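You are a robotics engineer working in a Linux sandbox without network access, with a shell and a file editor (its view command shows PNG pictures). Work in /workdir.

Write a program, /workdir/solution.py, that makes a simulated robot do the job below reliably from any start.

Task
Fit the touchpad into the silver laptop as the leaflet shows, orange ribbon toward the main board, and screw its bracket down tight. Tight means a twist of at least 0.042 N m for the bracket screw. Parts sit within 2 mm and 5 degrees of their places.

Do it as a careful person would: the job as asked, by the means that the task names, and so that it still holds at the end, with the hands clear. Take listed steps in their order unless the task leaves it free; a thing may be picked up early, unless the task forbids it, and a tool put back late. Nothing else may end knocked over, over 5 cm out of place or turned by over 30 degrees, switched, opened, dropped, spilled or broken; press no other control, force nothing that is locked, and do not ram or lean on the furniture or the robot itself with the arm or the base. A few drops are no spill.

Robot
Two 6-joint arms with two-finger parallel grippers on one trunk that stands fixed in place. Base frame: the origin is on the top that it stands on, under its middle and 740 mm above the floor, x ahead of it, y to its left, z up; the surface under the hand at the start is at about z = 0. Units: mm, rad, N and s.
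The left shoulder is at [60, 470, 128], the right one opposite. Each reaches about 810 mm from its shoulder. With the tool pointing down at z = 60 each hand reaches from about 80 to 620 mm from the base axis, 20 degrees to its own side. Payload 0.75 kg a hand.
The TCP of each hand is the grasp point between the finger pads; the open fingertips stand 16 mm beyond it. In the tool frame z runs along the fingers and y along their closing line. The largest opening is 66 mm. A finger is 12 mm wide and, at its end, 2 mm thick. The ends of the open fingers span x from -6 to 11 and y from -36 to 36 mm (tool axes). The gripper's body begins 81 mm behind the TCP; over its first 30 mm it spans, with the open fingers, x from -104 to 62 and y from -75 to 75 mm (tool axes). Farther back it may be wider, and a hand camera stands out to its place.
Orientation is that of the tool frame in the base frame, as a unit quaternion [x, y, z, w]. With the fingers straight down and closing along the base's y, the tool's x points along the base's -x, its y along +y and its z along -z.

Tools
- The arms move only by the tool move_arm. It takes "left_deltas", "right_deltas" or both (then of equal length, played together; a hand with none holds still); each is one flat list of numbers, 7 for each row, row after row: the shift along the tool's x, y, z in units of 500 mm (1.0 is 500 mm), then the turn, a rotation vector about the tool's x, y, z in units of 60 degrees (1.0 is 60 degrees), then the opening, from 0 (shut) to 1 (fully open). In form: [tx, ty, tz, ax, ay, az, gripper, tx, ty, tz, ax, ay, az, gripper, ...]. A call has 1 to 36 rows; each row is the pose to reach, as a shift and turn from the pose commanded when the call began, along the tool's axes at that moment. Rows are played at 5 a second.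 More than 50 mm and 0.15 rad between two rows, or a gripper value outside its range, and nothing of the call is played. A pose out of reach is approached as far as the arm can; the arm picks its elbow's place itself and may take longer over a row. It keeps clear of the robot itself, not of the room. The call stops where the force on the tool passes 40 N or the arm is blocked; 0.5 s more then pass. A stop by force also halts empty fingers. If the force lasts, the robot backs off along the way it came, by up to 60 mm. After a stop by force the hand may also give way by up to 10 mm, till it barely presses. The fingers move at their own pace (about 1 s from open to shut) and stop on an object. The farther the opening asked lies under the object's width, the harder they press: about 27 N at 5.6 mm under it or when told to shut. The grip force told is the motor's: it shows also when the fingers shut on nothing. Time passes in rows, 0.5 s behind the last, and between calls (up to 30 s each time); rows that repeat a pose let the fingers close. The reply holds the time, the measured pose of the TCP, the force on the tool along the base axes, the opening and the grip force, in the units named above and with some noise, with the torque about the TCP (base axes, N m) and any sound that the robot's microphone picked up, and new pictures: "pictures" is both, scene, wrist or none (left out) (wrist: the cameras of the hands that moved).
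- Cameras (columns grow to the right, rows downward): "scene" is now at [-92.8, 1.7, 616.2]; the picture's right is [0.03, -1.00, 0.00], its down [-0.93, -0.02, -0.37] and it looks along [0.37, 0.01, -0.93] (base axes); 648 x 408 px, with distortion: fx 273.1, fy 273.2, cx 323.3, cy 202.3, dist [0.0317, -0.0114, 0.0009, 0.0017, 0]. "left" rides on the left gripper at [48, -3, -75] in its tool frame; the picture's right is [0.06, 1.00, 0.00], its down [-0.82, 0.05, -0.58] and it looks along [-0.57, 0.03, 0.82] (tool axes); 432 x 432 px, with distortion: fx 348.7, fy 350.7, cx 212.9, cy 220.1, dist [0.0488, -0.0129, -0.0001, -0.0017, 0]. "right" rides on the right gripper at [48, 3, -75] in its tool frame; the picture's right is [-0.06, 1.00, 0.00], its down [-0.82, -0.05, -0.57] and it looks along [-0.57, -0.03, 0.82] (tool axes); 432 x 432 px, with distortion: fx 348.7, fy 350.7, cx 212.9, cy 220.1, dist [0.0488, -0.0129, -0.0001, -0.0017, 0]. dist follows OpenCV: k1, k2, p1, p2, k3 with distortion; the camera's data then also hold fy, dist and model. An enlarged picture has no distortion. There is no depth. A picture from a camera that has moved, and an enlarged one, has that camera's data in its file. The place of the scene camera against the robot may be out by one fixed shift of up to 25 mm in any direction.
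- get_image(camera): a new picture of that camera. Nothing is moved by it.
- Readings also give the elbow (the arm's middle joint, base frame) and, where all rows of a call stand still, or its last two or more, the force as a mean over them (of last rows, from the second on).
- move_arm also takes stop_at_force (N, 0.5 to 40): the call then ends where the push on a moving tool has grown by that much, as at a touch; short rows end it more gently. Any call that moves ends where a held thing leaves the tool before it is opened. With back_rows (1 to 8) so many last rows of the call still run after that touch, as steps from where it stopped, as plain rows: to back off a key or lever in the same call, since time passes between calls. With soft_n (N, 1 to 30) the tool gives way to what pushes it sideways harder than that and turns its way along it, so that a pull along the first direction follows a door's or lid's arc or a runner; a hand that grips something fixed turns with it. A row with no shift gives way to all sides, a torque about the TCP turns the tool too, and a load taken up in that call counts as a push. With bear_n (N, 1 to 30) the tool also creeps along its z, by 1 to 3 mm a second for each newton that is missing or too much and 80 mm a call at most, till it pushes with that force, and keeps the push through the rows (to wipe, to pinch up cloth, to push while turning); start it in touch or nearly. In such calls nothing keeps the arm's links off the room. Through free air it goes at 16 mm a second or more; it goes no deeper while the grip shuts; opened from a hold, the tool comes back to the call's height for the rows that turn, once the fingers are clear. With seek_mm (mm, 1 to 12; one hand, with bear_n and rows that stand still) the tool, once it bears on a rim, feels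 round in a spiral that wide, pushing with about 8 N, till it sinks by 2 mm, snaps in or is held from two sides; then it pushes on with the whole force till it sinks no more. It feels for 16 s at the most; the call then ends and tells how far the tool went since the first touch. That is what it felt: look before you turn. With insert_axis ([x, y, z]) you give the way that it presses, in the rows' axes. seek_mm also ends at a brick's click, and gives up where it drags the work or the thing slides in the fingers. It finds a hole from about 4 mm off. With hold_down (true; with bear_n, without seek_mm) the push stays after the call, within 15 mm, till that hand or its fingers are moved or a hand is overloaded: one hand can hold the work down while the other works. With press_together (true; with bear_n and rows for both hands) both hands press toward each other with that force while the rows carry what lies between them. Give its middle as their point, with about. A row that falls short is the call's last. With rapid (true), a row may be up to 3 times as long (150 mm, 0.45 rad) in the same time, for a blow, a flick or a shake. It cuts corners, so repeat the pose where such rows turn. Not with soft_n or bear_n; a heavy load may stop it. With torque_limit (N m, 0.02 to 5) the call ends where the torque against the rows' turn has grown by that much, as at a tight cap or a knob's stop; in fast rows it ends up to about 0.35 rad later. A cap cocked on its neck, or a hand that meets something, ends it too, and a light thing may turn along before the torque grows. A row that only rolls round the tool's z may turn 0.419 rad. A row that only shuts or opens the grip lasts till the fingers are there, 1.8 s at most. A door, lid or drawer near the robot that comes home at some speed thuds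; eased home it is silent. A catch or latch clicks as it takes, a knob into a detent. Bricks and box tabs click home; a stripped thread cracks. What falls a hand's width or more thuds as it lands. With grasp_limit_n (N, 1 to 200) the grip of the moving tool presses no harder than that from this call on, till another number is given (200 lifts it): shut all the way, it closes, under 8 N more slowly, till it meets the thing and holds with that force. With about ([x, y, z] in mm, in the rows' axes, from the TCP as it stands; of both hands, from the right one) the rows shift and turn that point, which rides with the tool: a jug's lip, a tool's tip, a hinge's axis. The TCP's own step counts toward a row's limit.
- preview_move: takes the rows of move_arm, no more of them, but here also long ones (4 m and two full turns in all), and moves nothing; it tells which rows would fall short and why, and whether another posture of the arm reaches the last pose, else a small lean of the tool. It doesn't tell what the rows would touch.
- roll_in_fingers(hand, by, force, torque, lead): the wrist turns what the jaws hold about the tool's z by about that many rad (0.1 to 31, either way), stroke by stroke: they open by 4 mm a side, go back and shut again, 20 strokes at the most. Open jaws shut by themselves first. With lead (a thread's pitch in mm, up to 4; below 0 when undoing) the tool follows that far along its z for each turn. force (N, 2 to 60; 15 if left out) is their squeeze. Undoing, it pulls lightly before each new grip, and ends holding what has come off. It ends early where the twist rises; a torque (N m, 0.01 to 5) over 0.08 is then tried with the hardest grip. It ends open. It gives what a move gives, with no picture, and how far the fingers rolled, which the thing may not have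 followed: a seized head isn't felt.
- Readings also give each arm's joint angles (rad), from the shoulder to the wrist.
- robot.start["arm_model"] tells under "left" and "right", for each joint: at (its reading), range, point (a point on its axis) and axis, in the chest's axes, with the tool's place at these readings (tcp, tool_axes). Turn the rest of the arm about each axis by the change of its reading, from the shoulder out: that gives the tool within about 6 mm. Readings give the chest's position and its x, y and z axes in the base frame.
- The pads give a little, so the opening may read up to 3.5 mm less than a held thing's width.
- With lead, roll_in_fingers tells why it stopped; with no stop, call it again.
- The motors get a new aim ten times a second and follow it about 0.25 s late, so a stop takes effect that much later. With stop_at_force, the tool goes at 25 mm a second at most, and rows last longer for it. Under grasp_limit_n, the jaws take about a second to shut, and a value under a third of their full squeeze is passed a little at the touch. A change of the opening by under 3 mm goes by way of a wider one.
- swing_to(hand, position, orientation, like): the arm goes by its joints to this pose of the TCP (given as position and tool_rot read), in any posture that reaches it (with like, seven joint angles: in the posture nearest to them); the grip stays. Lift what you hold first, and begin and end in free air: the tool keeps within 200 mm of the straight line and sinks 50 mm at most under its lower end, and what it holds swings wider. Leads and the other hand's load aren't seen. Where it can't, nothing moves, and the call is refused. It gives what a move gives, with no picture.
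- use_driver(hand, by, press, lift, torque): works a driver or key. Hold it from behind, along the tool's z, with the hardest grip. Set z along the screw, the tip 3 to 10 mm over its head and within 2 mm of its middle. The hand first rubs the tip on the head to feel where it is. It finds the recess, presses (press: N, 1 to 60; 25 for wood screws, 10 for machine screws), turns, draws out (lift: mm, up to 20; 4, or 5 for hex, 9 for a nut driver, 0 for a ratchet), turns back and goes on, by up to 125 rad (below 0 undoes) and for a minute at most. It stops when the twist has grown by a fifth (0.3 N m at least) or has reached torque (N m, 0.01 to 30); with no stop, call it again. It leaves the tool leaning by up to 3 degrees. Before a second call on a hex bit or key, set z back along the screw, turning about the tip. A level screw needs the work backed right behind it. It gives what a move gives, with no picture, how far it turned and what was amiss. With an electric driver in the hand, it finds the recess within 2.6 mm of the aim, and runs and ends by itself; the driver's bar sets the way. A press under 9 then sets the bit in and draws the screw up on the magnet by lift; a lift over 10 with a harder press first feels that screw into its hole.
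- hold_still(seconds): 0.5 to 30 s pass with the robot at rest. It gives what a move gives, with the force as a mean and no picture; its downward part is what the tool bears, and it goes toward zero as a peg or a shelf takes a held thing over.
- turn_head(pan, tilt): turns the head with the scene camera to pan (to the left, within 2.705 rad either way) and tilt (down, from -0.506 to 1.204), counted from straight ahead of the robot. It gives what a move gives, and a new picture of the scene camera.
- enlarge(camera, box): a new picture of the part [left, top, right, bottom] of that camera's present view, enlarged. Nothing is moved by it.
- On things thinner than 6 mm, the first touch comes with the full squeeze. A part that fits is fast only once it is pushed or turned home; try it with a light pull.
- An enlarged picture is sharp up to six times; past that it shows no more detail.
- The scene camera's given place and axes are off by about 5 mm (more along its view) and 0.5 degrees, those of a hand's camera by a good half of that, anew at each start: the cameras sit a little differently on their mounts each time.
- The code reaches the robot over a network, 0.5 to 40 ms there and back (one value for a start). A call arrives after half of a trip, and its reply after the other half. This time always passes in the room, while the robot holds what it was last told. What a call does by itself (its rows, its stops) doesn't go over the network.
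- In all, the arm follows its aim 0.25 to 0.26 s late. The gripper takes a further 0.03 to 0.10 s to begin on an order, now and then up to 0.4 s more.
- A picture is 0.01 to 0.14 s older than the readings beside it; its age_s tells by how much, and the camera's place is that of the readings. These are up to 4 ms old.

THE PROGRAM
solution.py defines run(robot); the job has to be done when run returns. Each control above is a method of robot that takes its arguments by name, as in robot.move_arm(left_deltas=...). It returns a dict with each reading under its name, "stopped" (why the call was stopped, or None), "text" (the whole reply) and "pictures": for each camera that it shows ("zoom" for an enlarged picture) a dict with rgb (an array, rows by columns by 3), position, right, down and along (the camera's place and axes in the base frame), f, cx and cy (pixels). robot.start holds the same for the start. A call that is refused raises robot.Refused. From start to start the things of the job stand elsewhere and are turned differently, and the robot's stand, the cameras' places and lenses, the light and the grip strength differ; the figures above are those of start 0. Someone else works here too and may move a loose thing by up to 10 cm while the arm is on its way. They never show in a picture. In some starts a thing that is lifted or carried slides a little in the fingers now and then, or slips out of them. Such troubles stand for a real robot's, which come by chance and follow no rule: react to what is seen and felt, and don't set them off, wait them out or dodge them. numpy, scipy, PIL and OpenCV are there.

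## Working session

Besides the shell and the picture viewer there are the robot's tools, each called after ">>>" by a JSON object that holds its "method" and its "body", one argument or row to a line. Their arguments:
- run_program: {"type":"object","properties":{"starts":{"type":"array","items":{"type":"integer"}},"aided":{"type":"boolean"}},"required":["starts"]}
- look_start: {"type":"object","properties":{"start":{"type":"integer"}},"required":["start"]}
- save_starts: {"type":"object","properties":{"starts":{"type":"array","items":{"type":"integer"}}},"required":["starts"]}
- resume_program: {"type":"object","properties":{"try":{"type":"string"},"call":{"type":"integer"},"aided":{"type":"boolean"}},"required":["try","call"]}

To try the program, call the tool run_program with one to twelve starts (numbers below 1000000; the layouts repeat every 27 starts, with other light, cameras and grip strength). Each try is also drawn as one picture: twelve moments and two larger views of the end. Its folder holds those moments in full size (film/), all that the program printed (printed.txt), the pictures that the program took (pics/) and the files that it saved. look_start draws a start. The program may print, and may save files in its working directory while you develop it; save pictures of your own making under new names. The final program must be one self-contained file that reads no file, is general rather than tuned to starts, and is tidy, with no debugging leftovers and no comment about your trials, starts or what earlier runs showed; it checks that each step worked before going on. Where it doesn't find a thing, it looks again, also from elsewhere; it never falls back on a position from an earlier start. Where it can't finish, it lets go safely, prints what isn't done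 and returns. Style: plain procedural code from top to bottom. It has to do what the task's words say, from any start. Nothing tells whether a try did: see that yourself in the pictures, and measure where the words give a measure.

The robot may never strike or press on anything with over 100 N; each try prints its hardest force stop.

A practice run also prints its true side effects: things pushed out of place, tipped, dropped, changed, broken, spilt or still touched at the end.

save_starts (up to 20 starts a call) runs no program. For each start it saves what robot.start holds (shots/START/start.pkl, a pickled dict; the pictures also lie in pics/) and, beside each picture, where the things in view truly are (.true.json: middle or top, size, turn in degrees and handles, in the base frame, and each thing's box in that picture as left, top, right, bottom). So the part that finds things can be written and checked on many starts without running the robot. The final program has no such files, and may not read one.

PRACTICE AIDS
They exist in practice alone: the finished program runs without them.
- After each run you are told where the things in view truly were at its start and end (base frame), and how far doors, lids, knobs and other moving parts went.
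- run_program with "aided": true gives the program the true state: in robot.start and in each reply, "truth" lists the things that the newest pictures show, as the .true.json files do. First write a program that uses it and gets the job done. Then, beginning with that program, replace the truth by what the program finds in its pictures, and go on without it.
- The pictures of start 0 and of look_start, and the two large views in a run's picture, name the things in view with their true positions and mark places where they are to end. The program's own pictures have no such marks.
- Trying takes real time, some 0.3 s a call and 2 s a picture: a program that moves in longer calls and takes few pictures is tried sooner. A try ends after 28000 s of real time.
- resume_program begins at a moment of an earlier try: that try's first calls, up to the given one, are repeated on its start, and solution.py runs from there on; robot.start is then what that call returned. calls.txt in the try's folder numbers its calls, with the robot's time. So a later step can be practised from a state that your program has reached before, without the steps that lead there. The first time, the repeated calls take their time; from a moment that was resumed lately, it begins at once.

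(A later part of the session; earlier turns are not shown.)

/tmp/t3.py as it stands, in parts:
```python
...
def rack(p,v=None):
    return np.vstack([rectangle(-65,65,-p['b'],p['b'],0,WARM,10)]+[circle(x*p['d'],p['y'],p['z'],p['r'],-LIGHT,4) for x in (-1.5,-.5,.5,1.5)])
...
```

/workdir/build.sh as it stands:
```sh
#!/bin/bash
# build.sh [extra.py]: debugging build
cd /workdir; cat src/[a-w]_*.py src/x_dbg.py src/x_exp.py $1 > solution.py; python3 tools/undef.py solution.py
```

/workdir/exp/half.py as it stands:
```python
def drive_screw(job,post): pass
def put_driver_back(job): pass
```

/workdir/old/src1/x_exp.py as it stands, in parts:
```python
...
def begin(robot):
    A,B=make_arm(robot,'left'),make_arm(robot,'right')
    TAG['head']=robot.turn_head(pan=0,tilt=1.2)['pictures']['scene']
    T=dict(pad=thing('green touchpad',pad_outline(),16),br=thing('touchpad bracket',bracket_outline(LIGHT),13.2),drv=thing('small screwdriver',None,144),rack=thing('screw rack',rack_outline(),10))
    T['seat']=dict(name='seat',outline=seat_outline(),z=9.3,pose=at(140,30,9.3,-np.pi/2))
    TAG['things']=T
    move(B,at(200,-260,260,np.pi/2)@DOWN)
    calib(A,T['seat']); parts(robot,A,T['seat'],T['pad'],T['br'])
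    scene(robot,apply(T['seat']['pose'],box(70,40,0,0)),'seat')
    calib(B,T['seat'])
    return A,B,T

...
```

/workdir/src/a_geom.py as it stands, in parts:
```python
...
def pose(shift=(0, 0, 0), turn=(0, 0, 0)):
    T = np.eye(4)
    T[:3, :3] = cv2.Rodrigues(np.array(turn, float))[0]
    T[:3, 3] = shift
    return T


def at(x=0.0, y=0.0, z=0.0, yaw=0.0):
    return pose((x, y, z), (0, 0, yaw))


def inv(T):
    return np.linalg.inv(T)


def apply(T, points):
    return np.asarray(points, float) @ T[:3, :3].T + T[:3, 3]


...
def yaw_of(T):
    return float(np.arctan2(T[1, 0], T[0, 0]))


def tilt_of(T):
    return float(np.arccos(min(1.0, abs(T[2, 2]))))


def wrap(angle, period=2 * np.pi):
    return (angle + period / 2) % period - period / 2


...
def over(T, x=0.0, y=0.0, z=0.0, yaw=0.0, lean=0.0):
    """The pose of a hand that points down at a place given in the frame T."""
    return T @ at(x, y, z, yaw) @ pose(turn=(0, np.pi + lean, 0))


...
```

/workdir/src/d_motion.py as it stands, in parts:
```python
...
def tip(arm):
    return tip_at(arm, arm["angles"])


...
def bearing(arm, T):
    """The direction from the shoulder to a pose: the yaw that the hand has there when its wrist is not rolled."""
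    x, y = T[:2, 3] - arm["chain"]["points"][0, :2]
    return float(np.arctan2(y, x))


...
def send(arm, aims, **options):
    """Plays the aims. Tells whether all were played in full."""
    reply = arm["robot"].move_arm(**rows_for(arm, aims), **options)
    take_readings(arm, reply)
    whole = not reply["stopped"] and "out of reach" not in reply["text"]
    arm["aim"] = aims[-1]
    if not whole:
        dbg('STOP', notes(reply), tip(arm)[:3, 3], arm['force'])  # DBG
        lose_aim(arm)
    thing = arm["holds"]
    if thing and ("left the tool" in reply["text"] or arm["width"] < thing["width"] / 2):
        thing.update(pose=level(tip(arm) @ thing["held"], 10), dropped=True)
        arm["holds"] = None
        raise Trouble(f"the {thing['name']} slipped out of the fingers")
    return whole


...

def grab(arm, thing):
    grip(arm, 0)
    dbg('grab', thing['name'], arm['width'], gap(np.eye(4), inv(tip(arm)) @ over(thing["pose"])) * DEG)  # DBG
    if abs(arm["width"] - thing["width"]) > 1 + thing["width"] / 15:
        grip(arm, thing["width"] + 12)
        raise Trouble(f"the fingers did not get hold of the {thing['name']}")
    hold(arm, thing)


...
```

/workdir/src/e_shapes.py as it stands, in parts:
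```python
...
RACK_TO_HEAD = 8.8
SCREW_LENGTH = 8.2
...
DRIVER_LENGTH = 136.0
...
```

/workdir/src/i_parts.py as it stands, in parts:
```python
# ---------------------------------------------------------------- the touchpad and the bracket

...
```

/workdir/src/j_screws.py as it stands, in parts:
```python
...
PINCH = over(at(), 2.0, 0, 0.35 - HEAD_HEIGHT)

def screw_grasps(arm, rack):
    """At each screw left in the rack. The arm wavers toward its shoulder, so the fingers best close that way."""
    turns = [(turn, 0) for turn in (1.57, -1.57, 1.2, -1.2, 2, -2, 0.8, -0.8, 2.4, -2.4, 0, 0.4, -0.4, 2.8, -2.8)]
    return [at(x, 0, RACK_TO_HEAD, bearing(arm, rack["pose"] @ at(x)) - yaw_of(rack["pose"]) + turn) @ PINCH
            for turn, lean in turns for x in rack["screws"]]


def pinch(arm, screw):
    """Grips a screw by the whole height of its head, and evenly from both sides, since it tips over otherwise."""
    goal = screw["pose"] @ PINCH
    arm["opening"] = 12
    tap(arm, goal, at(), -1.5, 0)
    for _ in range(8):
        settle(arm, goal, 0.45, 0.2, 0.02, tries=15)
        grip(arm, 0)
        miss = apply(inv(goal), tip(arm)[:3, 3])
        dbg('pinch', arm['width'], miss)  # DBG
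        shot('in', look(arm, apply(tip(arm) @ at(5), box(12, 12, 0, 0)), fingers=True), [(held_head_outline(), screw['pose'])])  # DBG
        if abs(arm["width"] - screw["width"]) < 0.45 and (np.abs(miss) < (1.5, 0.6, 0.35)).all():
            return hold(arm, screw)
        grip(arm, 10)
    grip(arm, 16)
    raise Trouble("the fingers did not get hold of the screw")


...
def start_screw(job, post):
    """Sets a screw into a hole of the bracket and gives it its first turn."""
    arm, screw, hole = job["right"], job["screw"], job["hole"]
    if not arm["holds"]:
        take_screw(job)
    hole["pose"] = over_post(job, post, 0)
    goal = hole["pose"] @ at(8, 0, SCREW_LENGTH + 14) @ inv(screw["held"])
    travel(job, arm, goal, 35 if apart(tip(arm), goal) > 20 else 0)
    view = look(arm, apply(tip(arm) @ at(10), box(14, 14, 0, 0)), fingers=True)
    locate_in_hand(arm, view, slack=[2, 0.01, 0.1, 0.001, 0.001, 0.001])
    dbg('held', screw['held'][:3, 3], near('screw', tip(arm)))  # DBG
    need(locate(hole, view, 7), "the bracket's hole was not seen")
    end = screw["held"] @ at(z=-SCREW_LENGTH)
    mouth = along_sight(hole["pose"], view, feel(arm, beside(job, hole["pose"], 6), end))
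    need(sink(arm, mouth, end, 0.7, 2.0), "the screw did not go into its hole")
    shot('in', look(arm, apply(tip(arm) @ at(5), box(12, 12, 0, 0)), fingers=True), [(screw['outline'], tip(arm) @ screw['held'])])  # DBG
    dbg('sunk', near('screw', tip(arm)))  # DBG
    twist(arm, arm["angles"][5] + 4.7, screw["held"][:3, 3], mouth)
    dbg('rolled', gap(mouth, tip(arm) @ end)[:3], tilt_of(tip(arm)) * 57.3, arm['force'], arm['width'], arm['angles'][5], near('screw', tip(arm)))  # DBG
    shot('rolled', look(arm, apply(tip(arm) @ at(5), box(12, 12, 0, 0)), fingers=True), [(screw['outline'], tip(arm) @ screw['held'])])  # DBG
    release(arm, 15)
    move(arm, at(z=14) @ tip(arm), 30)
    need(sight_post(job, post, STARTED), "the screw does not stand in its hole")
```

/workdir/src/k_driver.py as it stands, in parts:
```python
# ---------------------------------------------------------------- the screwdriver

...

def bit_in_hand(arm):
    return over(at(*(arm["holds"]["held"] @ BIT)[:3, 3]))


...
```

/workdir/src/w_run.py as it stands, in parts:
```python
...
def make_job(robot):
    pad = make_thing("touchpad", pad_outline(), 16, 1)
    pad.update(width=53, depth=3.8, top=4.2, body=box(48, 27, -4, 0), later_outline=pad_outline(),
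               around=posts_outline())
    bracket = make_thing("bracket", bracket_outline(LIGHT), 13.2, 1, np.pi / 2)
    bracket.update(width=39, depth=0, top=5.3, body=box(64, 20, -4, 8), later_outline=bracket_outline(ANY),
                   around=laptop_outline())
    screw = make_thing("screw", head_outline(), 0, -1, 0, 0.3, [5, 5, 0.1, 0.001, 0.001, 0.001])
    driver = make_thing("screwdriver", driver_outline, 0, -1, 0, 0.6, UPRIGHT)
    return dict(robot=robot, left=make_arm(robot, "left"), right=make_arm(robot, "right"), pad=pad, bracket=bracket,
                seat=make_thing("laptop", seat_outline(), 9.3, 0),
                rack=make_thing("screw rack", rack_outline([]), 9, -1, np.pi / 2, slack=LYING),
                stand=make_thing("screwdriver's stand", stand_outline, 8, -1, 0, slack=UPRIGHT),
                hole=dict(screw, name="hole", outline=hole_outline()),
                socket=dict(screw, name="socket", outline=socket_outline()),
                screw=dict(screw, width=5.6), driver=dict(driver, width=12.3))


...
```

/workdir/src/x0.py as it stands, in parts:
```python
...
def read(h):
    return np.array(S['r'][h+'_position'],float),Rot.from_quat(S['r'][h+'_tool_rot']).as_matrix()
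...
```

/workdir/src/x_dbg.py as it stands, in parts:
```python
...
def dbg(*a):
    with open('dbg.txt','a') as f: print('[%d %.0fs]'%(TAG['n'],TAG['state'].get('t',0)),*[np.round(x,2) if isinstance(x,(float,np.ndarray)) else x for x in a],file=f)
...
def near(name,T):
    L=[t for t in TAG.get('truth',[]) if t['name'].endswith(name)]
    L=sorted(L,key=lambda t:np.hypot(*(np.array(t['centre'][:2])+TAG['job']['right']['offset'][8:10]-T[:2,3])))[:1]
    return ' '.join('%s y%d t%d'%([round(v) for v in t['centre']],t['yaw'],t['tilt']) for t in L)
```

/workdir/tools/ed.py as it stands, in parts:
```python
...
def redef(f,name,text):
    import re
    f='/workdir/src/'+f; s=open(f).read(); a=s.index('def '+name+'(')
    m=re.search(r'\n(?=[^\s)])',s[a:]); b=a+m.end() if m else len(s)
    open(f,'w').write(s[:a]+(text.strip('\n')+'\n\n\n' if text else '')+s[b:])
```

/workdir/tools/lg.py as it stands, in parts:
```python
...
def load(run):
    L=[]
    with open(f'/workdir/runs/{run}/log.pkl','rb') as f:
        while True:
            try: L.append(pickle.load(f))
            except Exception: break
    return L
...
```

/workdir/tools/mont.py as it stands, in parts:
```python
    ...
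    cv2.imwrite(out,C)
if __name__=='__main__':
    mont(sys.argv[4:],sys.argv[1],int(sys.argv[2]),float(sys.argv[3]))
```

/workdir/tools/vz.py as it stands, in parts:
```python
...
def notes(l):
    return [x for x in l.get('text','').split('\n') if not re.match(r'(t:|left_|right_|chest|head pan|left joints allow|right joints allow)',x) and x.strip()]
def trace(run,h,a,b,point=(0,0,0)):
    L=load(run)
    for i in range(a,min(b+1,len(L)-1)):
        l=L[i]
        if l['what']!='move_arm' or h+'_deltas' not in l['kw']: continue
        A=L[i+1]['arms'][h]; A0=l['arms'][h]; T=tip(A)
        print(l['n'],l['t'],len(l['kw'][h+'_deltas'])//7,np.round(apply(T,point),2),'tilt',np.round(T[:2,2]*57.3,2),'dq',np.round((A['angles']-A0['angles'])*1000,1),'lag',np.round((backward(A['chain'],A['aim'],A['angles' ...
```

```bash
cd /workdir; python3 - <<'E'
from tools.vz import *
for s,a,b in ((4,188,213),(0,164,176)):
    L=load('053_start%d'%s)
    for i,l in enumerate(L[:-1]):
        if a<=l['n']<=b and l['what']=='move_arm':
            A=L[i+1]['arms']['right']; T=tip(A)
            sc=sorted([t for t in l['truth'] if t['name'].endswith('screw')],key=lambda t:np.hypot(*(np.array(t['centre'][:2])+A['offset'][8:10]-T[:2,3])))[:1]
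            print(l['n'],T[:3,3].round(1),l['right_wrist_force'],l['right_gripper_width'],l['right_gripper_force'],[(t['centre'],t['foot_top_z'],t['tilt'],t['yaw']) for t in sc],notes(l))
trace('053_start4','right',203,206)
E
```

```text
188 [  94.  -192.7   14.9] [-0.3, -2.5, 1.3] 12.2 0.1 [([80.0, -200.0, 14.0], [10.0, 18.0], 0, -65.0)] []
189 [  94.  -192.6   14.9] [-0.9, 0.5, 3.1] 12.2 0.1 [([80.0, -200.0, 14.0], [10.0, 18.0], 0, -65.0)] []
190 [  94.  -193.2   14.4] [0.4, -1.9, 1.5] 12.2 0.0 [([80.0, -200.0, 14.0], [10.0, 18.0], 0, -65.0)] []
191 [  94.  -193.3   14.3] [-0.9, 1.0, 1.3] 5.7 30.3 [([81.0, -200.0, 14.0], [10.0, 19.0], 0, -65.0)] []
192 [  94.  -193.3   14.3] [0.0, -0.2, 1.3] 5.7 30.4 [([81.0, -200.0, 14.0], [10.0, 19.0], 0, -65.0)] []
194 [  94.4 -193.2   27.2] [-1.2, 0.8, -6.0] 5.7 29.6 [([81.0, -200.0, 28.0], [23.0, 32.0], 0, -64.0)] []
195 [  94.7 -191.5   74.7] [0.6, 0.3, -3.7] 5.7 30.3 [([82.0, -199.0, 75.0], [71.0, 79.0], 0, -64.0)] []
196 [179.9 -75.1  72.7] [-2.2, -6.7, -0.5] 5.7 29.9 [([167.0, -82.0, 72.0], [68.0, 77.0], 1, -75.0)] []
197 [181.9 -75.2  39.2] [-0.2, 0.9, 3.7] 5.7 30.0 [([168.0, -82.0, 39.0], [35.0, 43.0], 1, -75.0)] []
198 [160.1  12.7  35.3] [-0.5, -9.2, 0.5] 5.7 29.9 [([149.0, 7.0, 35.0], [31.0, 39.0], 1, 13.0)] []
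199 [139.7  92.2  35.9] [-1.2, -14.0, -0.5] 5.7 29.6 [([127.0, 89.0, 35.0], [31.0, 40.0], 1, 94.0)] []
200 [137.4  93.8  35.1] [0.6, 4.6, -0.8] 5.7 30.2 [([125.0, 91.0, 35.0], [31.0, 39.0], 1, 94.0)] []
201 [137.3  93.8  35.2] [0.3, 1.1, -0.1] 5.7 29.8 [([125.0, 91.0, 35.0], [31.0, 39.0], 1, 94.0)] []
203 [136.   83.5  23. ] [-0.9, -8.7, 1.4] 5.7 30.2 [([124.0, 80.0, 23.0], [19.0, 27.0], 1, 94.0)] []
204 [136.4  85.5  19.4] [-1.6, -13.5, 1.4] 5.7 30.1 [([124.0, 82.0, 19.0], [15.0, 23.0], 1, 94.0)] []
205 [136.4  85.4  19.4] [-2.0, -13.2, 1.1] 5.7 29.9 [([124.0, 82.0, 19.0], [15.0, 23.0], 1, 94.0)] []
206 [136.7  90.   16.2] [-2.1, -13.4, -1.1] 5.7 30.4 [([125.0, 88.0, 18.0], [14.0, 22.0], 1, 83.0)] []
207 [136.7  90.   16.2] [-1.7, -14.1, -0.2] 5.7 30.3 [([125.0, 88.0, 18.0], [14.0, 22.0], 1, 83.0)] []
209 [136.   92.6  17. ] [0.9, 8.4, 4.5] 5.7 30.1 [([122.0, 91.0, 19.0], [15.0, 23.0], 1, 127.0)] []
210 [136.1  92.6  17. ] [0.8, 4.5, 2.3] 5.7 29.9 [([122.0, 91.0, 19.0], [15.0, 23.0], 1, 126.0)] []
212 [136.   92.6  17. ] [-0.2, 0.9, 0.3] 14.4 0.1 [([122.0, 90.0, 19.0], [15.0, 23.0], 0, 126.0)] []
213 [135.5  91.6  23. ] [0.5, 1.9, -3.7] 14.4 0.0 [([122.0, 90.0, 19.0], [15.0, 23.0], 0, 126.0)] []
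164 [115.8  94.4  34.5] [-1.2, -14.7, -1.3] 5.9 26.9 [([125.0, 90.0, 34.0], [30.0, 38.0], 1, 65.0)] []
166 [115.8  86.   22.9] [-1.1, -13.8, -1.4] 5.9 27.3 [([125.0, 82.0, 22.0], [18.0, 27.0], 1, 65.0)] []
167 [115.6  86.4  19.7] [-1.1, -13.7, -0.7] 5.9 27.0 [([124.0, 82.0, 19.0], [15.0, 23.0], 1, 65.0)] []
168 [115.9  85.9  19.7] [-1.5, -12.3, 0.0] 5.9 27.0 [([124.0, 81.0, 19.0], [15.0, 23.0], 1, 65.0)] []
169 [116.3  91.9  17.7] [-1.8, -15.0, -0.7] 5.9 27.1 [([125.0, 88.0, 17.0], [13.0, 21.0], 0, 66.0)] []
170 [116.3  91.9  17.7] [-1.2, -14.0, -1.1] 5.9 27.3 [([125.0, 88.0, 17.0], [13.0, 21.0], 0, 66.0)] []
172 [116.4  89.7  16.9] [-1.1, -11.0, 3.1] 5.9 27.4 [([124.0, 85.0, 17.0], [13.0, 21.0], 0, 114.0)] []
173 [116.4  89.8  16.9] [-0.3, -12.7, 1.4] 5.9 26.9 [([124.0, 85.0, 17.0], [13.0, 21.0], 0, 116.0)] []
175 [116.6  93.   16.7] [0.5, -0.4, 1.5] 14.8 0.0 [([124.0, 85.0, 17.0], [13.0, 21.0], 0, 116.0)] []
176 [116.9  91.8  23.1] [-0.5, -2.7, -3.4] 14.8 0.0 [([124.0, 85.0, 17.0], [13.0, 21.0], 0, 116.0)] []
203 196.5 9 [136.03  83.51  22.99] tilt [0.35 0.45] dq [   0.1  -57.4  148.8   -0.2 -104.     6. ] lag [ 2.8  1.6 -2.  10.2  0.2] m [  2.5   3.2 -20.3  12.7  28.7  12.4  11.1   2.9]
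204 198.8 9 [136.43  85.46  19.4 ] tilt [0.34 0.12] dq [ -0.1  18.2 -21.9  -0.5   9.4  -4.1] lag [ 2.9 -0.2  4.7 10.6 -4.6] m [  2.5   3.2 -20.3  12.7  28.7  12.4  11.1   2.9]
205 201.2 9 [136.42  85.43  19.36] tilt [ 0.31 -0.04] dq [-0.   2.9 -5.3  0.1  5.3  4.1] lag [ 2.9 -1.   8.1 10.7 -7.9] m [  2.5   3.2 -20.3  12.7  28.7  12.4  11.1   2.9]
206 203.5 9 [136.74  89.97  16.22] tilt [ 0.27 -0.2 ] dq [  0.2  27.9 -41.9   0.5  16.8  -0.1] lag [ 2.5  2.  -7.2 10.5  3. ] m [  2.5   3.2 -20.3  12.7  28.7  12.4  11.1   2.9]
```

```bash
cd /workdir; cat > tools/slides.py <<'E'
from tools.vz import *
NAMES={'touchpad':'green touchpad','bracket':'touchpad bracket','screw':'bracket screw','screwdriver':'small screwdriver'}
def slides(run):
    L=load(run); prev={}; out=[]; held=0
    for i,l in enumerate(L[:-1]):
        if l['what']!='move_arm' or 'truth' not in l: continue
        for h in('left','right'):
            if h+'_deltas' not in l['kw']: continue
            name=l['holds'][h]
            if not name: prev.pop(h,None); continue
            A=L[i+1]['arms'][h]; T=pose(-A['offset'][8:]*[1,1,0])@tip(A)
            sc=sorted([t for t in l['truth'] if t['name']==NAMES[name]],key=lambda t:np.hypot(*(np.array(t['centre'][:2])-T[:2,3])))
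            if not sc: continue
            t=sc[0]; rel=np.r_[apply(inv(T),t['centre']),np.degrees(wrap(np.radians(t['yaw'])-yaw_of(T))),t['tilt']-np.degrees(tilt_of(T))]
            if h in prev:
                d=rel-prev[h][0]; d[3]=wrap(d[3],360); t0=prev[h][1]; held+=l['t']-prev[h][2]
                if abs(d[2])>1.6 or (abs(d[3])>3.5 and name!='screwdriver') or abs(d[4])>2.5 or 'left the tool' in l['text']:
                    out.append('%s@%d +%ds z%d %s%s'%(name,l['n'],l['t']-t0,T[2,3],np.round(d).astype(int),' LEFT' if 'left the tool' in l['text'] else ''))
            else: t0=l['t']
            prev[h]=(rel,t0,l['t'])
    print(run,'held %ds'%held,'; '.join(out).replace('  ',' ').replace('[ ','['))
if __name__=='__main__':
    for r in sorted(glob.glob('/workdir/runs/%s*'%sys.argv[1])): slides(os.path.basename(r))
E
python3 -m tools.slides 053 | cut -c1-700
```

```text
053_start0 held 73s screw@160 +3s z41 [2 -1 2 1 1]; screw@172 +31s z16 [0 0 -1 14 -1]; screw@211 +3s z38 [2 0 2 -1 0]
053_start1 held 102s touchpad@51 +2s z43 [13 7 31 0 0] LEFT; bracket@104 +1s z44 [0 0 10 0 0] LEFT; bracket@121 +4s z43 [1 -1 2 -1 0]; screw@219 +21s z17 [0  0  0  2 -14]; screw@222 +29s z16 [-2 -1 -1 9 -1]; screw@297 +29s z16 [-2 -1 -1 11 -3]
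053_start2 held 108s screw@176 +23s z17 [1 0 0 0 -3]; screw@225 +32s z15 [-3 1 -1 4 0]; screw@266 +3s z38 [-1 0 2 -1 0]
053_start3 held 146s bracket@84 +0s z44 [0 1 1 -1 4]; bracket@89 +7s z22 [0 -1  0  0 -13]; screw@164 +36s z16 [-2 1 -1 6 -1]; screw@220 +26s z16 [-1 0 0 1 -3]; screw@223 +34s z15 [-2 0 -1 12 0]; screw@264 +24s z17 [0 0 0 0 -3]; screw@267 +32s z16 [-3 2 0 8 -1]
053_start4 held 87s screw@206 +23s z16 [2  0 -2 -11  0]; screw@256 +9s z38 [-4 -1 -3 -12  1]
053_start5 held 107s touchpad@66 +5s z43 [1 2 2 -1 0]; screw@185 +31s z17 [1 -2 -1 12 -1]; screw@228 +30s z15 [1 -1 -1 16 0]; screw@264 +3s z42 [1 -1 2 0 0]
053_start6 held 963s bracket@102 +0s z44 [0 0 2 0 8]; bracket@107 +7s z23 [0  0  1  0 -18]; screw@183 +33s z17 [-2 0 -1 -4 0]; screw@229 +33s z16 [-2 -1 -1 -4 0]; screw@269 +21s z18 [0 -1 0 -3 -6]; screw@272 +29s z17 [-3 0 -1 -4 -1]; screw@322 +38s z16 [-3 0 -1 -4 0]; screwdriver@773 +791s z79 [0 1 1 1 -4]
053_start7 held 876s screw@158 +12s z33 [-7 2 1 -4 -3]; screw@164 +22s z17 [1 0 0 -1 -4]; screw@221 +28s z18 [0 0 0 0 3]; screw@222 +29s z16 [0 0 0 -2 -3]; screw@224 +34s z15 [-4 -4 -1 -5 0]; screw@290 +3s z38 [0 -1 1 -4 0]; screw@291 +8s z37 [0 7 1 -5 -1]; screw@350 +30s z15 [-3 -4  0 -5 -10]; screwdriver@479 +197s z95 [3 0 -2 1 -2]; screwdriver@686 +559s z93 [3 0 -2 0 -2]; screwdriver@776 +712s z81 [0 0 0 0 -3]
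053_start8 held 135s screw@154 +22s z17 [1 0 0 0 -5]; screw@221 +26s z16 [0 0 0 8 -7]; screw@224 +32s z15 [-3 -1 -1 5 0]
053_start9 held 42s touchpad@48 +4s z42 [0 -1 -2 0 -1]; bracket@83 +4s z39 [0 0 4 0 0]
```

```bash
cd /workdir; python3 - <<'E'
from tools.ed import *
redef('j_screws.py','screw_grasps','''
def screw_grasps(arm, rack):
    """At each screw left in the rack. The arm wavers toward its shoulder, so the fingers best close that way."""
    turns = [(turn, 0) for turn in (1.57, -1.57, 1.2, -1.2, 2, -2, 0.8, -0.8, 2.4, -2.4, 0, 0.4, -0.4, 2.8, -2.8)]
    leans = [(0, lean) for lean in (0.08, -0.08, 0.16, -0.16, 0.24, -0.24)]
    return [at(x, 0, RACK_TO_HEAD, bearing(arm, rack["pose"] @ at(x)) - yaw_of(rack["pose"]) + turn)
            @ pose(turn=(0, lean, 0)) @ PINCH for turn, lean in turns + leans for x in rack["screws"]]
''')
sub('j_screws.py','def pinch(arm, screw):','def pinch(arm, screw, grasp):','goal = screw["pose"] @ PINCH','goal = screw["pose"] @ grasp',
'pinch(arm, screw)\n','pinch(arm, screw, inv(place) @ grasp)\n',
'end = screw["held"] @ at(z=-SCREW_LENGTH)','end = end_in_hand(arm)',
"dbg('pinch', arm['width'], miss)","dbg('pinch', arm['width'], miss, near('screw', tip(arm)))")
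sub('d_motion.py','def grab(arm, thing):','''def end_in_hand(arm):
    """The lower end of the held screw or screwdriver, with axes that stand upright when the hand points down."""
    return over(pose(apply(arm["holds"]["held"], (0, 0, -arm["holds"]["length"]))))


def grab(arm, thing):''')
redef('k_driver.py','bit_in_hand','')
s=open('src/k_driver.py').read().replace('bit_in_hand','end_in_hand'); open('src/k_driver.py','w').write(s)
sub('w_run.py','screw=dict(screw, width=5.6), driver=dict(driver, width=12.3))','screw=dict(screw, width=5.7, length=SCREW_LENGTH),\n                driver=dict(driver, width=12.3, length=DRIVER_LENGTH))')
E
./build.sh exp/half.py
```

```text
(no output)
```

>>> {"method": "run_program", "body": {
  "starts": [4,1,10,11,12,13,14,15,16,17,26,21],
  "aided": true
}}

```text
start 4: the program ran to its end; ended at 138 s after 249 calls; force stops 0; side effects: none; picture: runs/055_start4/film.png
truly, at the start (base frame, mm): green touchpad middle [283.0, 310.0, 14.0], turned -96.0 degrees; touchpad bracket middle [194.0, 324.0, 16.0], turned -101.0 degrees; small screwdriver middle [214.0, -189.0, 76.0], turned -78.0 degrees; leaflet middle [457.0, -34.0, 133.0], turned -91.0 degrees; silver laptop middle [208.0, 30.0, 10.0], turned -90.0 degrees; screwdriver stand middle [213.0, -188.0, 23.0], turned -78.0 degrees; parts board middle [238.0, 317.0, 6.0], turned -99.0 degrees; screw rack middle [101.0, -243.0, 7.0], turned -65.0 degrees; mug middle [520.0, 430.0, 48.0], turned 60.0 degrees; duct tape middle [530.0, -390.0, 24.0], turned -90.0 degrees
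truly, at the end (base frame, mm): green touchpad middle [139.0, 30.0, 11.0], turned -90.0 degrees; touchpad bracket middle [197.0, 277.0, 15.0], turned -115.0 degrees; bracket screw middle [108.0, -258.0, 14.0], turned -65.0 degrees; bracket screw middle [121.0, -287.0, 14.0], turned -65.0 degrees; small screwdriver middle [214.0, -189.0, 76.0], turned -78.0 degrees; parts board middle [238.0, 317.0, 6.0], turned -99.0 degrees; screwdriver stand middle [213.0, -188.0, 23.0], turned -78.0 degrees; screw rack middle [101.0, -243.0, 7.0], turned -65.0 degrees; mug middle [520.0, 430.0, 48.0], turned 60.0 degrees; duct tape middle [530.0, -390.0, 24.0], turned -90.0 degrees; leaflet middle [457.0, -34.0, 133.0], turned -91.0 degrees; blue drive carton middle [250.0, -560.0, 9.0], turned -95.0 degrees; silver laptop middle [208.0, 30.0, 10.0], turned -90.0 degrees; green memory carton middle [110.0, -570.0, 9.0], turned -86.0 degrees
Stopped, because the bracket was not found. Not done: fit the bracket, measure the right arm, set screw 1, set screw 2, set screw 3, set screw 4, tighten screw 1, tighten screw 2, tighten screw 3, tighten screw 4, put the screwdriver back, take the hand clear.

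start 1: the program ran to its end; ended at 431 s after 327 calls; force stops 0; side effects: none; picture: runs/055_start1/film.png
truly, at the start (base frame, mm): green touchpad middle [228.0, 311.0, 14.0], turned -78.0 degrees; touchpad bracket middle [139.0, 297.0, 16.0], turned -83.0 degrees; small screwdriver middle [297.0, -269.0, 76.0], turned -91.0 degrees; leaflet middle [455.0, -83.0, 133.0], turned -92.0 degrees; silver laptop middle [208.0, 30.0, 10.0], turned -90.0 degrees; screwdriver stand middle [296.0, -268.0, 23.0], turned -91.0 degrees; screw rack middle [165.0, -234.0, 7.0], turned -96.0 degrees; parts board middle [184.0, 304.0, 6.0], turned -81.0 degrees; mug middle [520.0, 430.0, 48.0], turned 60.0 degrees; duct tape middle [530.0, -390.0, 24.0], turned -90.0 degrees
truly, at the end (base frame, mm): green touchpad middle [139.0, 28.0, 11.0], turned -90.0 degrees; touchpad bracket middle [139.0, 29.0, 18.0], turned -90.0 degrees; bracket screw middle [153.0, -29.0, 17.0], turned 90.0 degrees; bracket screw middle [125.0, -30.0, 17.0], turned 95.0 degrees; small screwdriver middle [297.0, -269.0, 76.0], turned -91.0 degrees; screwdriver stand middle [296.0, -268.0, 23.0], turned -91.0 degrees; parts board middle [184.0, 304.0, 6.0], turned -81.0 degrees; screw rack middle [165.0, -233.0, 7.0], turned -96.0 degrees; leaflet middle [455.0, -83.0, 133.0], turned -92.0 degrees; mug middle [520.0, 430.0, 48.0], turned 60.0 degrees; duct tape middle [530.0, -390.0, 24.0], turned -90.0 degrees; blue drive carton middle [250.0, -560.0, 9.0], turned -95.0 degrees; silver laptop middle [208.0, 29.0, 10.0], turned -90.0 degrees; green memory carton middle [110.0, -570.0, 9.0], turned -86.0 degrees
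truly, parts that move: flat brown box left side turns from 90 (shut) to 0 (open) degrees: 0 at the start, 0 to 0 on the way, 0 at the end; flat brown box left back ear turns from 90 (shut) to 0 (open) degrees: 0 at the start, 0 to 0 on the way, 0 at the end
The touchpad and its bracket are in, and the four screws are tight.

start 10: the program ran to its end; ended at 149 s after 156 calls; force stops 0; side effects: tp screw is still touched; picture: runs/055_start10/film.png
truly, at the start (base frame, mm): green touchpad middle [184.0, 296.0, 14.0], turned -89.0 degrees; touchpad bracket middle [94.0, 298.0, 16.0], turned -94.0 degrees; leaflet middle [446.0, 51.0, 133.0], turned -91.0 degrees; small screwdriver middle [206.0, -233.0, 76.0], turned -70.0 degrees; silver laptop middle [208.0, 30.0, 10.0], turned -90.0 degrees; screwdriver stand middle [205.0, -233.0, 23.0], turned -70.0 degrees; parts board middle [139.0, 297.0, 6.0], turned -92.0 degrees; mug middle [520.0, 430.0, 48.0], turned 60.0 degrees; screw rack middle [40.0, -134.0, 7.0], turned -97.0 degrees; duct tape middle [530.0, -390.0, 24.0], turned -90.0 degrees
truly, at the end (base frame, mm): green touchpad middle [139.0, 30.0, 11.0], turned -90.0 degrees; touchpad bracket middle [139.0, 30.0, 18.0], turned -90.0 degrees; bracket screw middle [69.0, -84.0, 38.0], turned -127.0 degrees; bracket screw middle [42.0, -118.0, 14.0], turned -97.0 degrees; bracket screw middle [37.0, -149.0, 14.0], turned -97.0 degrees; screw rack middle [40.0, -134.0, 7.0], turned -97.0 degrees; silver laptop middle [208.0, 30.0, 10.0], turned -90.0 degrees; small screwdriver middle [206.0, -233.0, 76.0], turned -70.0 degrees; parts board middle [139.0, 297.0, 6.0], turned -92.0 degrees; mug middle [520.0, 430.0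, 48.0], turned 60.0 degrees; leaflet middle [446.0, 51.0, 133.0], turned -91.0 degrees
Stopped, because the right arm was stopped on its way. Not done: set screw 1, set screw 2, set screw 3, set screw 4, tighten screw 1, tighten screw 2, tighten screw 3, tighten screw 4, put the screwdriver back, take the hand clear.

start 11: the program ran to its end; ended at 264 s after 223 calls; force stops 0; side effects: tp screw is still touched; picture: runs/055_start11/film.png
truly, at the start (base frame, mm): green touchpad middle [280.0, 360.0, 14.0], turned -52.0 degrees; touchpad bracket middle [206.0, 308.0, 16.0], turned -57.0 degrees; small screwdriver middle [305.0, -241.0, 76.0], turned -86.0 degrees; leaflet middle [468.0, -51.0, 133.0], turned -87.0 degrees; screwdriver stand middle [304.0, -240.0, 23.0], turned -86.0 degrees; silver laptop middle [208.0, 30.0, 10.0], turned -90.0 degrees; parts board middle [243.0, 334.0, 6.0], turned -55.0 degrees; screw rack middle [22.0, -252.0, 7.0], turned -63.0 degrees; duct tape middle [530.0, -390.0, 24.0], turned -90.0 degrees; mug middle [520.0, 430.0, 48.0], turned 60.0 degrees
truly, at the end (base frame, mm): green touchpad middle [139.0, 30.0, 11.0], turned -90.0 degrees; touchpad bracket middle [139.0, 30.0, 18.0], turned -90.0 degrees; bracket screw middle [126.0, 89.0, 17.0], turned 86.0 degrees; bracket screw middle [121.0, 82.0, 32.0], turned -7.0 degrees; silver laptop middle [208.0, 30.0, 10.0], turned -90.0 degrees; parts board middle [243.0, 334.0, 6.0], turned -55.0 degrees; mug middle [520.0, 430.0, 48.0], turned 60.0 degrees; screw rack middle [21.0, -250.0, 7.0], turned -63.0 degrees; leaflet middle [468.0, -51.0, 133.0], turned -87.0 degrees; screwdriver stand middle [304.0, -240.0, 23.0], turned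 -86.0 degrees; small screwdriver middle [305.0, -241.0, 76.0], turned -86.0 degrees
truly, parts that move: flat brown box left front ear turns from 90 (shut) to 0 (open) degrees: -0 at the start, -0 to -0 on the way, -0 at the end
Stopped, because the bracket's hole was not seen. Not done: set screw 1, set screw 2, set screw 3, set screw 4, tighten screw 1, tighten screw 2, tighten screw 3, tighten screw 4, put the screwdriver back, take the hand clear.

start 12: the program ran to its end; ended at 468 s after 378 calls; force stops 0; side effects: none; picture: runs/055_start12/film.png
truly, at the start (base frame, mm): green touchpad middle [304.0, 349.0, 14.0], turned -111.0 degrees; touchpad bracket middle [222.0, 386.0, 16.0], turned -116.0 degrees; leaflet middle [466.0, -65.0, 133.0], turned -88.0 degrees; small screwdriver middle [213.0, -288.0, 76.0], turned -100.0 degrees; silver laptop middle [208.0, 30.0, 10.0], turned -90.0 degrees; screwdriver stand middle [212.0, -287.0, 23.0], turned -100.0 degrees; parts board middle [263.0, 368.0, 6.0], turned -114.0 degrees; screw rack middle [100.0, -294.0, 7.0], turned -113.0 degrees; mug middle [520.0, 430.0, 48.0], turned 60.0 degrees; duct tape middle [530.0, -390.0, 24.0], turned -90.0 degrees
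truly, at the end (base frame, mm): green touchpad middle [138.0, 25.0, 11.0], turned -89.0 degrees; touchpad bracket middle [138.0, 25.0, 18.0], turned -89.0 degrees; bracket screw middle [153.0, -33.0, 17.0], turned 46.0 degrees; bracket screw middle [125.0, -33.0, 17.0], turned 137.0 degrees; small screwdriver middle [213.0, -288.0, 76.0], turned -100.0 degrees; screwdriver stand middle [212.0, -287.0, 23.0], turned -100.0 degrees; parts board middle [263.0, 368.0, 6.0], turned -114.0 degrees; screw rack middle [101.0, -292.0, 7.0], turned -113.0 degrees; mug middle [520.0, 430.0, 48.0], turned 60.0 degrees; leaflet middle [466.0, -65.0, 133.0], turned -88.0 degrees; blue drive carton middle [250.0, -560.0, 9.0], turned -95.0 degrees; duct tape middle [530.0, -390.0, 24.0], turned -90.0 degrees; silver laptop middle [207.0, 26.0, 10.0], turned -89.0 degrees; green memory carton middle [110.0, -570.0, 9.0], turned -86.0 degrees
truly, parts that move: flat brown box left side turns from 90 (shut) to 0 (open) degrees: 0 at the start, 0 to 0 on the way, 0 at the end; flat brown box left front ear turns from 90 (shut) to 0 (open) degrees: -0 at the start, -0 to -0 on the way, -0 at the end; flat brown box left back ear turns from 90 (shut) to 0 (open) degrees: 0 at the start, 0 to 0 on the way, 0 at the end; flat brown box left lid wing turns from 90 (shut) to 0 (open) degrees: 0 at the start, 0 to 0 on the way, 0 at the end
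The touchpad and its bracket are in, and the four screws are tight.

start 13: the program ran to its end; ended at 387 s after 298 calls; force stops 0; side effects: none; picture: runs/055_start13/film.png
truly, at the start (base frame, mm): green touchpad middle [286.0, 302.0, 14.0], turned -106.0 degrees; touchpad bracket middle [202.0, 332.0, 16.0], turned -111.0 degrees; small screwdriver middle [255.0, -228.0, 76.0], turned -93.0 degrees; silver laptop middle [208.0, 30.0, 10.0], turned -90.0 degrees; leaflet middle [486.0, -61.0, 133.0], turned -93.0 degrees; screwdriver stand middle [254.0, -227.0, 23.0], turned -93.0 degrees; duct tape middle [530.0, -390.0, 24.0], turned -90.0 degrees; screw rack middle [95.0, -284.0, 7.0], turned -84.0 degrees; parts board middle [244.0, 317.0, 6.0], turned -109.0 degrees; blue drive carton middle [250.0, -560.0, 9.0], turned -95.0 degrees; green memory carton middle [110.0, -570.0, 9.0], turned -86.0 degrees
truly, at the end (base frame, mm): green touchpad middle [139.0, 29.0, 11.0], turned -90.0 degrees; touchpad bracket middle [139.0, 29.0, 18.0], turned -90.0 degrees; bracket screw middle [153.0, -29.0, 17.0], turned 87.0 degrees; bracket screw middle [125.0, -29.0, 17.0], turned -175.0 degrees; small screwdriver middle [255.0, -228.0, 76.0], turned -93.0 degrees; parts board middle [244.0, 317.0, 6.0], turned -109.0 degrees; screwdriver stand middle [254.0, -227.0, 23.0], turned -93.0 degrees; screw rack middle [95.0, -282.0, 7.0], turned -84.0 degrees; mug middle [520.0, 430.0, 48.0], turned 60.0 degrees; duct tape middle [530.0, -390.0, 24.0], turned -90.0 degrees; blue drive carton middle [250.0, -560.0, 9.0], turned -95.0 degrees; leaflet middle [486.0, -61.0, 133.0], turned -93.0 degrees; silver laptop middle [208.0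, 29.0, 10.0], turned -90.0 degrees; green memory carton middle [110.0, -570.0, 9.0], turned -86.0 degrees
truly, parts that move: flat brown box left side turns from 90 (shut) to 0 (open) degrees: 0 at the start, 0 to 0 on the way, 0 at the end; flat brown box left back ear turns from 90 (shut) to 0 (open) degrees: 0 at the start, 0 to 0 on the way, 0 at the end; flat brown box left lid wing turns from 90 (shut) to 0 (open) degrees: 0 at the start, 0 to 0 on the way, 0 at the end
The touchpad and its bracket are in, and the four screws are tight.

start 14: the program ran to its end; ended at 415 s after 328 calls; force stops 0; side effects: none; picture: runs/055_start14/film.png
truly, at the start (base frame, mm): green touchpad middle [222.0, 318.0, 14.0], turned -84.0 degrees; touchpad bracket middle [132.0, 314.0, 16.0], turned -89.0 degrees; silver laptop middle [208.0, 30.0, 10.0], turned -90.0 degrees; small screwdriver middle [266.0, -218.0, 76.0], turned -57.0 degrees; leaflet middle [481.0, -35.0, 133.0], turned -88.0 degrees; duct tape middle [530.0, -390.0, 24.0], turned -90.0 degrees; screwdriver stand middle [265.0, -218.0, 23.0], turned -57.0 degrees; screw rack middle [154.0, -303.0, 7.0], turned -86.0 degrees; blue drive carton middle [250.0, -560.0, 9.0], turned -95.0 degrees; parts board middle [177.0, 316.0, 6.0], turned -87.0 degrees; green memory carton middle [110.0, -570.0, 9.0], turned -86.0 degrees; flat brown box left lid wing middle [319.0, -706.0, 2.0], turned to 0.0 degrees (shut 90.0, open 0.0)
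truly, at the end (base frame, mm): green touchpad middle [139.0, 28.0, 11.0], turned -90.0 degrees; touchpad bracket middle [139.0, 29.0, 18.0], turned -90.0 degrees; bracket screw middle [153.0, -29.0, 17.0], turned 104.0 degrees; bracket screw middle [125.0, -29.0, 17.0], turned -149.0 degrees; small screwdriver middle [266.0, -218.0, 76.0], turned -57.0 degrees; screwdriver stand middle [265.0, -218.0, 23.0], turned -57.0 degrees; parts board middle [177.0, 316.0, 6.0], turned -87.0 degrees; screw rack middle [155.0, -300.0, 7.0], turned -86.0 degrees; mug middle [520.0, 430.0, 48.0], turned 60.0 degrees; duct tape middle [530.0, -390.0, 24.0], turned -90.0 degrees; leaflet middle [481.0, -35.0, 133.0], turned -88.0 degrees; blue drive carton middle [250.0, -560.0, 9.0], turned -95.0 degrees; silver laptop middle [208.0, 29.0, 10.0], turned -90.0 degrees; green memory carton middle [110.0, -570.0, 9.0], turned -86.0 degrees
truly, parts that move: flat brown box left lid wing turns from 90 (shut) to 0 (open) degrees: 0 at the start, 0 to 0 on the way, 0 at the end; flat brown box left side turns from 90 (shut) to 0 (open) degrees: 0 at the start, 0 to 0 on the way, 0 at the end; flat brown box left back ear turns from 90 (shut) to 0 (open) degrees: 0 at the start, 0 to 0 on the way, 0 at the end; flat brown box left front ear turns from 90 (shut) to 0 (open) degrees: -0 at the start, -0 to -0 on the way, -0 at the end
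The touchpad and its bracket are in, and the four screws are tight.

start 15: the program ran to its end; ended at 437 s after 331 calls; force stops 0; side effects: none; picture: runs/055_start15/film.png
truly, at the start (base frame, mm): green touchpad middle [286.0, 352.0, 14.0], turned -82.0 degrees; touchpad bracket middle [196.0, 344.0, 16.0], turned -87.0 degrees; small screwdriver middle [238.0, -279.0, 76.0], turned -127.0 degrees; leaflet middle [471.0, -53.0, 133.0], turned -91.0 degrees; screwdriver stand middle [238.0, -278.0, 23.0], turned -127.0 degrees; silver laptop middle [208.0, 30.0, 10.0], turned -90.0 degrees; screw rack middle [120.0, -258.0, 7.0], turned -74.0 degrees; parts board middle [241.0, 348.0, 6.0], turned -85.0 degrees; duct tape middle [530.0, -390.0, 24.0], turned -90.0 degrees; mug middle [520.0, 430.0, 48.0], turned 60.0 degrees
truly, at the end (base frame, mm): green touchpad middle [139.0, 28.0, 11.0], turned -90.0 degrees; touchpad bracket middle [139.0, 29.0, 18.0], turned -90.0 degrees; bracket screw middle [153.0, -29.0, 17.0], turned 92.0 degrees; bracket screw middle [125.0, -30.0, 17.0], turned 113.0 degrees; small screwdriver middle [238.0, -279.0, 76.0], turned -127.0 degrees; screwdriver stand middle [238.0, -278.0, 23.0], turned -127.0 degrees; parts board middle [241.0, 348.0, 6.0], turned -85.0 degrees; screw rack middle [120.0, -257.0, 7.0], turned -74.0 degrees; mug middle [520.0, 430.0, 48.0], turned 60.0 degrees; duct tape middle [530.0, -390.0, 24.0], turned -90.0 degrees; leaflet middle [471.0, -53.0, 133.0], turned -91.0 degrees; blue drive carton middle [250.0, -560.0, 9.0], turned -95.0 degrees; silver laptop middle [208.0, 29.0, 10.0], turned -90.0 degrees; green memory carton middle [110.0, -570.0,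 9.0], turned -86.0 degrees
truly, parts that move: flat brown box left side turns from 90 (shut) to 0 (open) degrees: 0 at the start, 0 to 0 on the way, 0 at the end; flat brown box left front ear turns from 90 (shut) to 0 (open) degrees: -0 at the start, -0 to -0 on the way, -0 at the end; flat brown box left back ear turns from 90 (shut) to 0 (open) degrees: 0 at the start, 0 to 0 on the way, 0 at the end
The touchpad and its bracket are in, and the four screws are tight.

start 16: the program ran to its end; ended at 161 s after 187 calls; force stops 0; side effects: none; picture: runs/055_start16/film.png
truly, at the start (base frame, mm): green touchpad middle [251.0, 326.0, 14.0], turned -73.0 degrees; touchpad bracket middle [164.0, 304.0, 16.0], turned -78.0 degrees; small screwdriver middle [303.0, -205.0, 76.0], turned -81.0 degrees; screwdriver stand middle [302.0, -204.0, 23.0], turned -81.0 degrees; duct tape middle [530.0, -390.0, 24.0], turned -90.0 degrees; silver laptop middle [208.0, 30.0, 10.0], turned -90.0 degrees; leaflet middle [485.0, 39.0, 133.0], turned -85.0 degrees; screw rack middle [171.0, -243.0, 7.0], turned -85.0 degrees; parts board middle [207.0, 315.0, 6.0], turned -76.0 degrees; blue drive carton middle [250.0, -560.0, 9.0], turned -95.0 degrees
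truly, at the end (base frame, mm): green touchpad middle [139.0, 30.0, 11.0], turned -90.0 degrees; touchpad bracket middle [139.0, 30.0, 18.0], turned -90.0 degrees; bracket screw middle [167.0, -195.0, 14.0], turned -85.0 degrees; silver laptop middle [208.0, 30.0, 10.0], turned -90.0 degrees; small screwdriver middle [303.0, -205.0, 76.0], turned -81.0 degrees; parts board middle [207.0, 315.0, 6.0], turned -76.0 degrees; screwdriver stand middle [302.0, -204.0, 23.0], turned -81.0 degrees; screw rack middle [171.0, -243.0, 7.0], turned -85.0 degrees; leaflet middle [485.0, 39.0, 133.0], turned -85.0 degrees; duct tape middle [530.0, -390.0, 24.0], turned -90.0 degrees; blue drive carton middle [250.0, -560.0, 9.0], turned -95.0 degrees; green memory carton middle [110.0, -570.0, 9.0], turned -86.0 degrees
Stopped, because the bracket does not lie flat in its place. Not done: fit the bracket, measure the right arm, set screw 1, set screw 2, set screw 3, set screw 4, tighten screw 1, tighten screw 2, tighten screw 3, tighten screw 4, put the screwdriver back, take the hand clear.

start 17: the program ran to its end; ended at 355 s after 291 calls; force stops 0; side effects: none; picture: runs/055_start17/film.png
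truly, at the start (base frame, mm): green touchpad middle [162.0, 310.0, 14.0], turned -83.0 degrees; touchpad bracket middle [72.0, 303.0, 16.0], turned -88.0 degrees; leaflet middle [454.0, 59.0, 133.0], turned -91.0 degrees; small screwdriver middle [317.0, -268.0, 76.0], turned -66.0 degrees; silver laptop middle [208.0, 30.0, 10.0], turned -90.0 degrees; screwdriver stand middle [316.0, -268.0, 23.0], turned -66.0 degrees; mug middle [520.0, 430.0, 48.0], turned 60.0 degrees; parts board middle [117.0, 306.0, 6.0], turned -86.0 degrees; screw rack middle [28.0, -129.0, 7.0], turned -117.0 degrees; duct tape middle [530.0, -390.0, 24.0], turned -90.0 degrees
truly, at the end (base frame, mm): green touchpad middle [139.0, 30.0, 11.0], turned -90.0 degrees; touchpad bracket middle [139.0, 30.0, 18.0], turned -90.0 degrees; bracket screw middle [125.0, 89.0, 17.0], turned 22.0 degrees; silver laptop middle [208.0, 30.0, 10.0], turned -90.0 degrees; parts board middle [117.0, 306.0, 6.0], turned -86.0 degrees; screw rack middle [28.0, -131.0, 7.0], turned -117.0 degrees; leaflet middle [454.0, 59.0, 133.0], turned -91.0 degrees; mug middle [520.0, 430.0, 48.0], turned 60.0 degrees; screwdriver stand middle [316.0, -268.0, 23.0], turned -66.0 degrees; small screwdriver middle [317.0, -268.0, 76.0], turned -66.0 degrees
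Stopped, because the screw does not stand in its hole. Not done: set screw 1, set screw 2, set screw 3, set screw 4, tighten screw 1, tighten screw 2, tighten screw 3, tighten screw 4, put the screwdriver back, take the hand clear.

start 26: the program ran to its end; ended at 509 s after 384 calls; force stops 0; side effects: none; picture: runs/055_start26/film.png
truly, at the start (base frame, mm): green touchpad middle [292.0, 357.0, 14.0], turned -95.0 degrees; touchpad bracket middle [203.0, 370.0, 16.0], turned -100.0 degrees; leaflet middle [497.0, 7.0, 133.0], turned -92.0 degrees; small screwdriver middle [208.0, -216.0, 76.0], turned -100.0 degrees; silver laptop middle [208.0, 30.0, 10.0], turned -90.0 degrees; screwdriver stand middle [207.0, -215.0, 23.0], turned -100.0 degrees; screw rack middle [115.0, -295.0, 7.0], turned -102.0 degrees; duct tape middle [530.0, -390.0, 24.0], turned -90.0 degrees; parts board middle [248.0, 364.0, 6.0], turned -98.0 degrees; blue drive carton middle [250.0, -560.0, 9.0], turned -95.0 degrees
truly, at the end (base frame, mm): green touchpad middle [139.0, 29.0, 11.0], turned -90.0 degrees; touchpad bracket middle [139.0, 29.0, 18.0], turned -90.0 degrees; bracket screw middle [153.0, -29.0, 17.0], turned 85.0 degrees; bracket screw middle [125.0, -29.0, 17.0], turned 178.0 degrees; small screwdriver middle [208.0, -216.0, 76.0], turned -100.0 degrees; parts board middle [248.0, 364.0, 6.0], turned -98.0 degrees; screwdriver stand middle [207.0, -215.0, 23.0], turned -100.0 degrees; screw rack middle [117.0, -292.0, 7.0], turned -101.0 degrees; mug middle [520.0, 430.0, 48.0], turned 60.0 degrees; duct tape middle [530.0, -390.0, 24.0], turned -90.0 degrees; blue drive carton middle [250.0, -560.0, 9.0], turned -95.0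 degrees; silver laptop middle [209.0, 29.0, 10.0], turned -90.0 degrees; leaflet middle [497.0, 7.0, 133.0], turned -92.0 degrees; green memory carton middle [110.0, -570.0, 9.0], turned -86.0 degrees
truly, parts that move: flat brown box left side turns from 90 (shut) to 0 (open) degrees: 0 at the start, 0 to 0 on the way, 0 at the end; flat brown box left back ear turns from 90 (shut) to 0 (open) degrees: 0 at the start, 0 to 0 on the way, 0 at the end; flat brown box left lid wing turns from 90 (shut) to 0 (open) degrees: 0 at the start, 0 to 0 on the way, 0 at the end
The touchpad and its bracket are in, and the four screws are tight.

start 21: the program ran to its end; ended at 427 s after 322 calls; force stops 0; side effects: none; picture: runs/055_start21/film.png
truly, at the start (base frame, mm): green touchpad middle [287.0, 302.0, 14.0], turned -101.0 degrees; touchpad bracket middle [200.0, 325.0, 16.0], turned -106.0 degrees; small screwdriver middle [284.0, -200.0, 76.0], turned -117.0 degrees; screwdriver stand middle [283.0, -199.0, 23.0], turned -117.0 degrees; leaflet middle [480.0, -74.0, 133.0], turned -93.0 degrees; silver laptop middle [208.0, 30.0, 10.0], turned -90.0 degrees; duct tape middle [530.0, -390.0, 24.0], turned -90.0 degrees; parts board middle [244.0, 313.0, 6.0], turned -104.0 degrees; screw rack middle [79.0, -252.0, 7.0], turned -62.0 degrees; blue drive carton middle [250.0, -560.0, 9.0], turned -95.0 degrees; mug middle [520.0, 430.0, 48.0], turned 60.0 degrees
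truly, at the end (base frame, mm): green touchpad middle [139.0, 29.0, 11.0], turned -90.0 degrees; touchpad bracket middle [139.0, 29.0, 18.0], turned -90.0 degrees; bracket screw middle [153.0, -29.0, 17.0], turned 100.0 degrees; bracket screw middle [125.0, -29.0, 17.0], turned 113.0 degrees; small screwdriver middle [284.0, -200.0, 76.0], turned -117.0 degrees; parts board middle [244.0, 313.0, 6.0], turned -104.0 degrees; screwdriver stand middle [283.0, -199.0, 23.0], turned -117.0 degrees; mug middle [520.0, 430.0, 48.0], turned 60.0 degrees; leaflet middle [480.0, -74.0, 133.0], turned -93.0 degrees; screw rack middle [79.0, -251.0, 7.0], turned -63.0 degrees; duct tape middle [530.0, -390.0, 24.0], turned -90.0 degrees; blue drive carton middle [250.0, -560.0, 9.0], turned -95.0 degrees; silver laptop middle [208.0, 29.0, 10.0], turned -90.0 degrees; green memory carton middle [110.0, -570.0, 9.0], turned -86.0 degrees
The touchpad and its bracket are in, and the four screws are tight.
```

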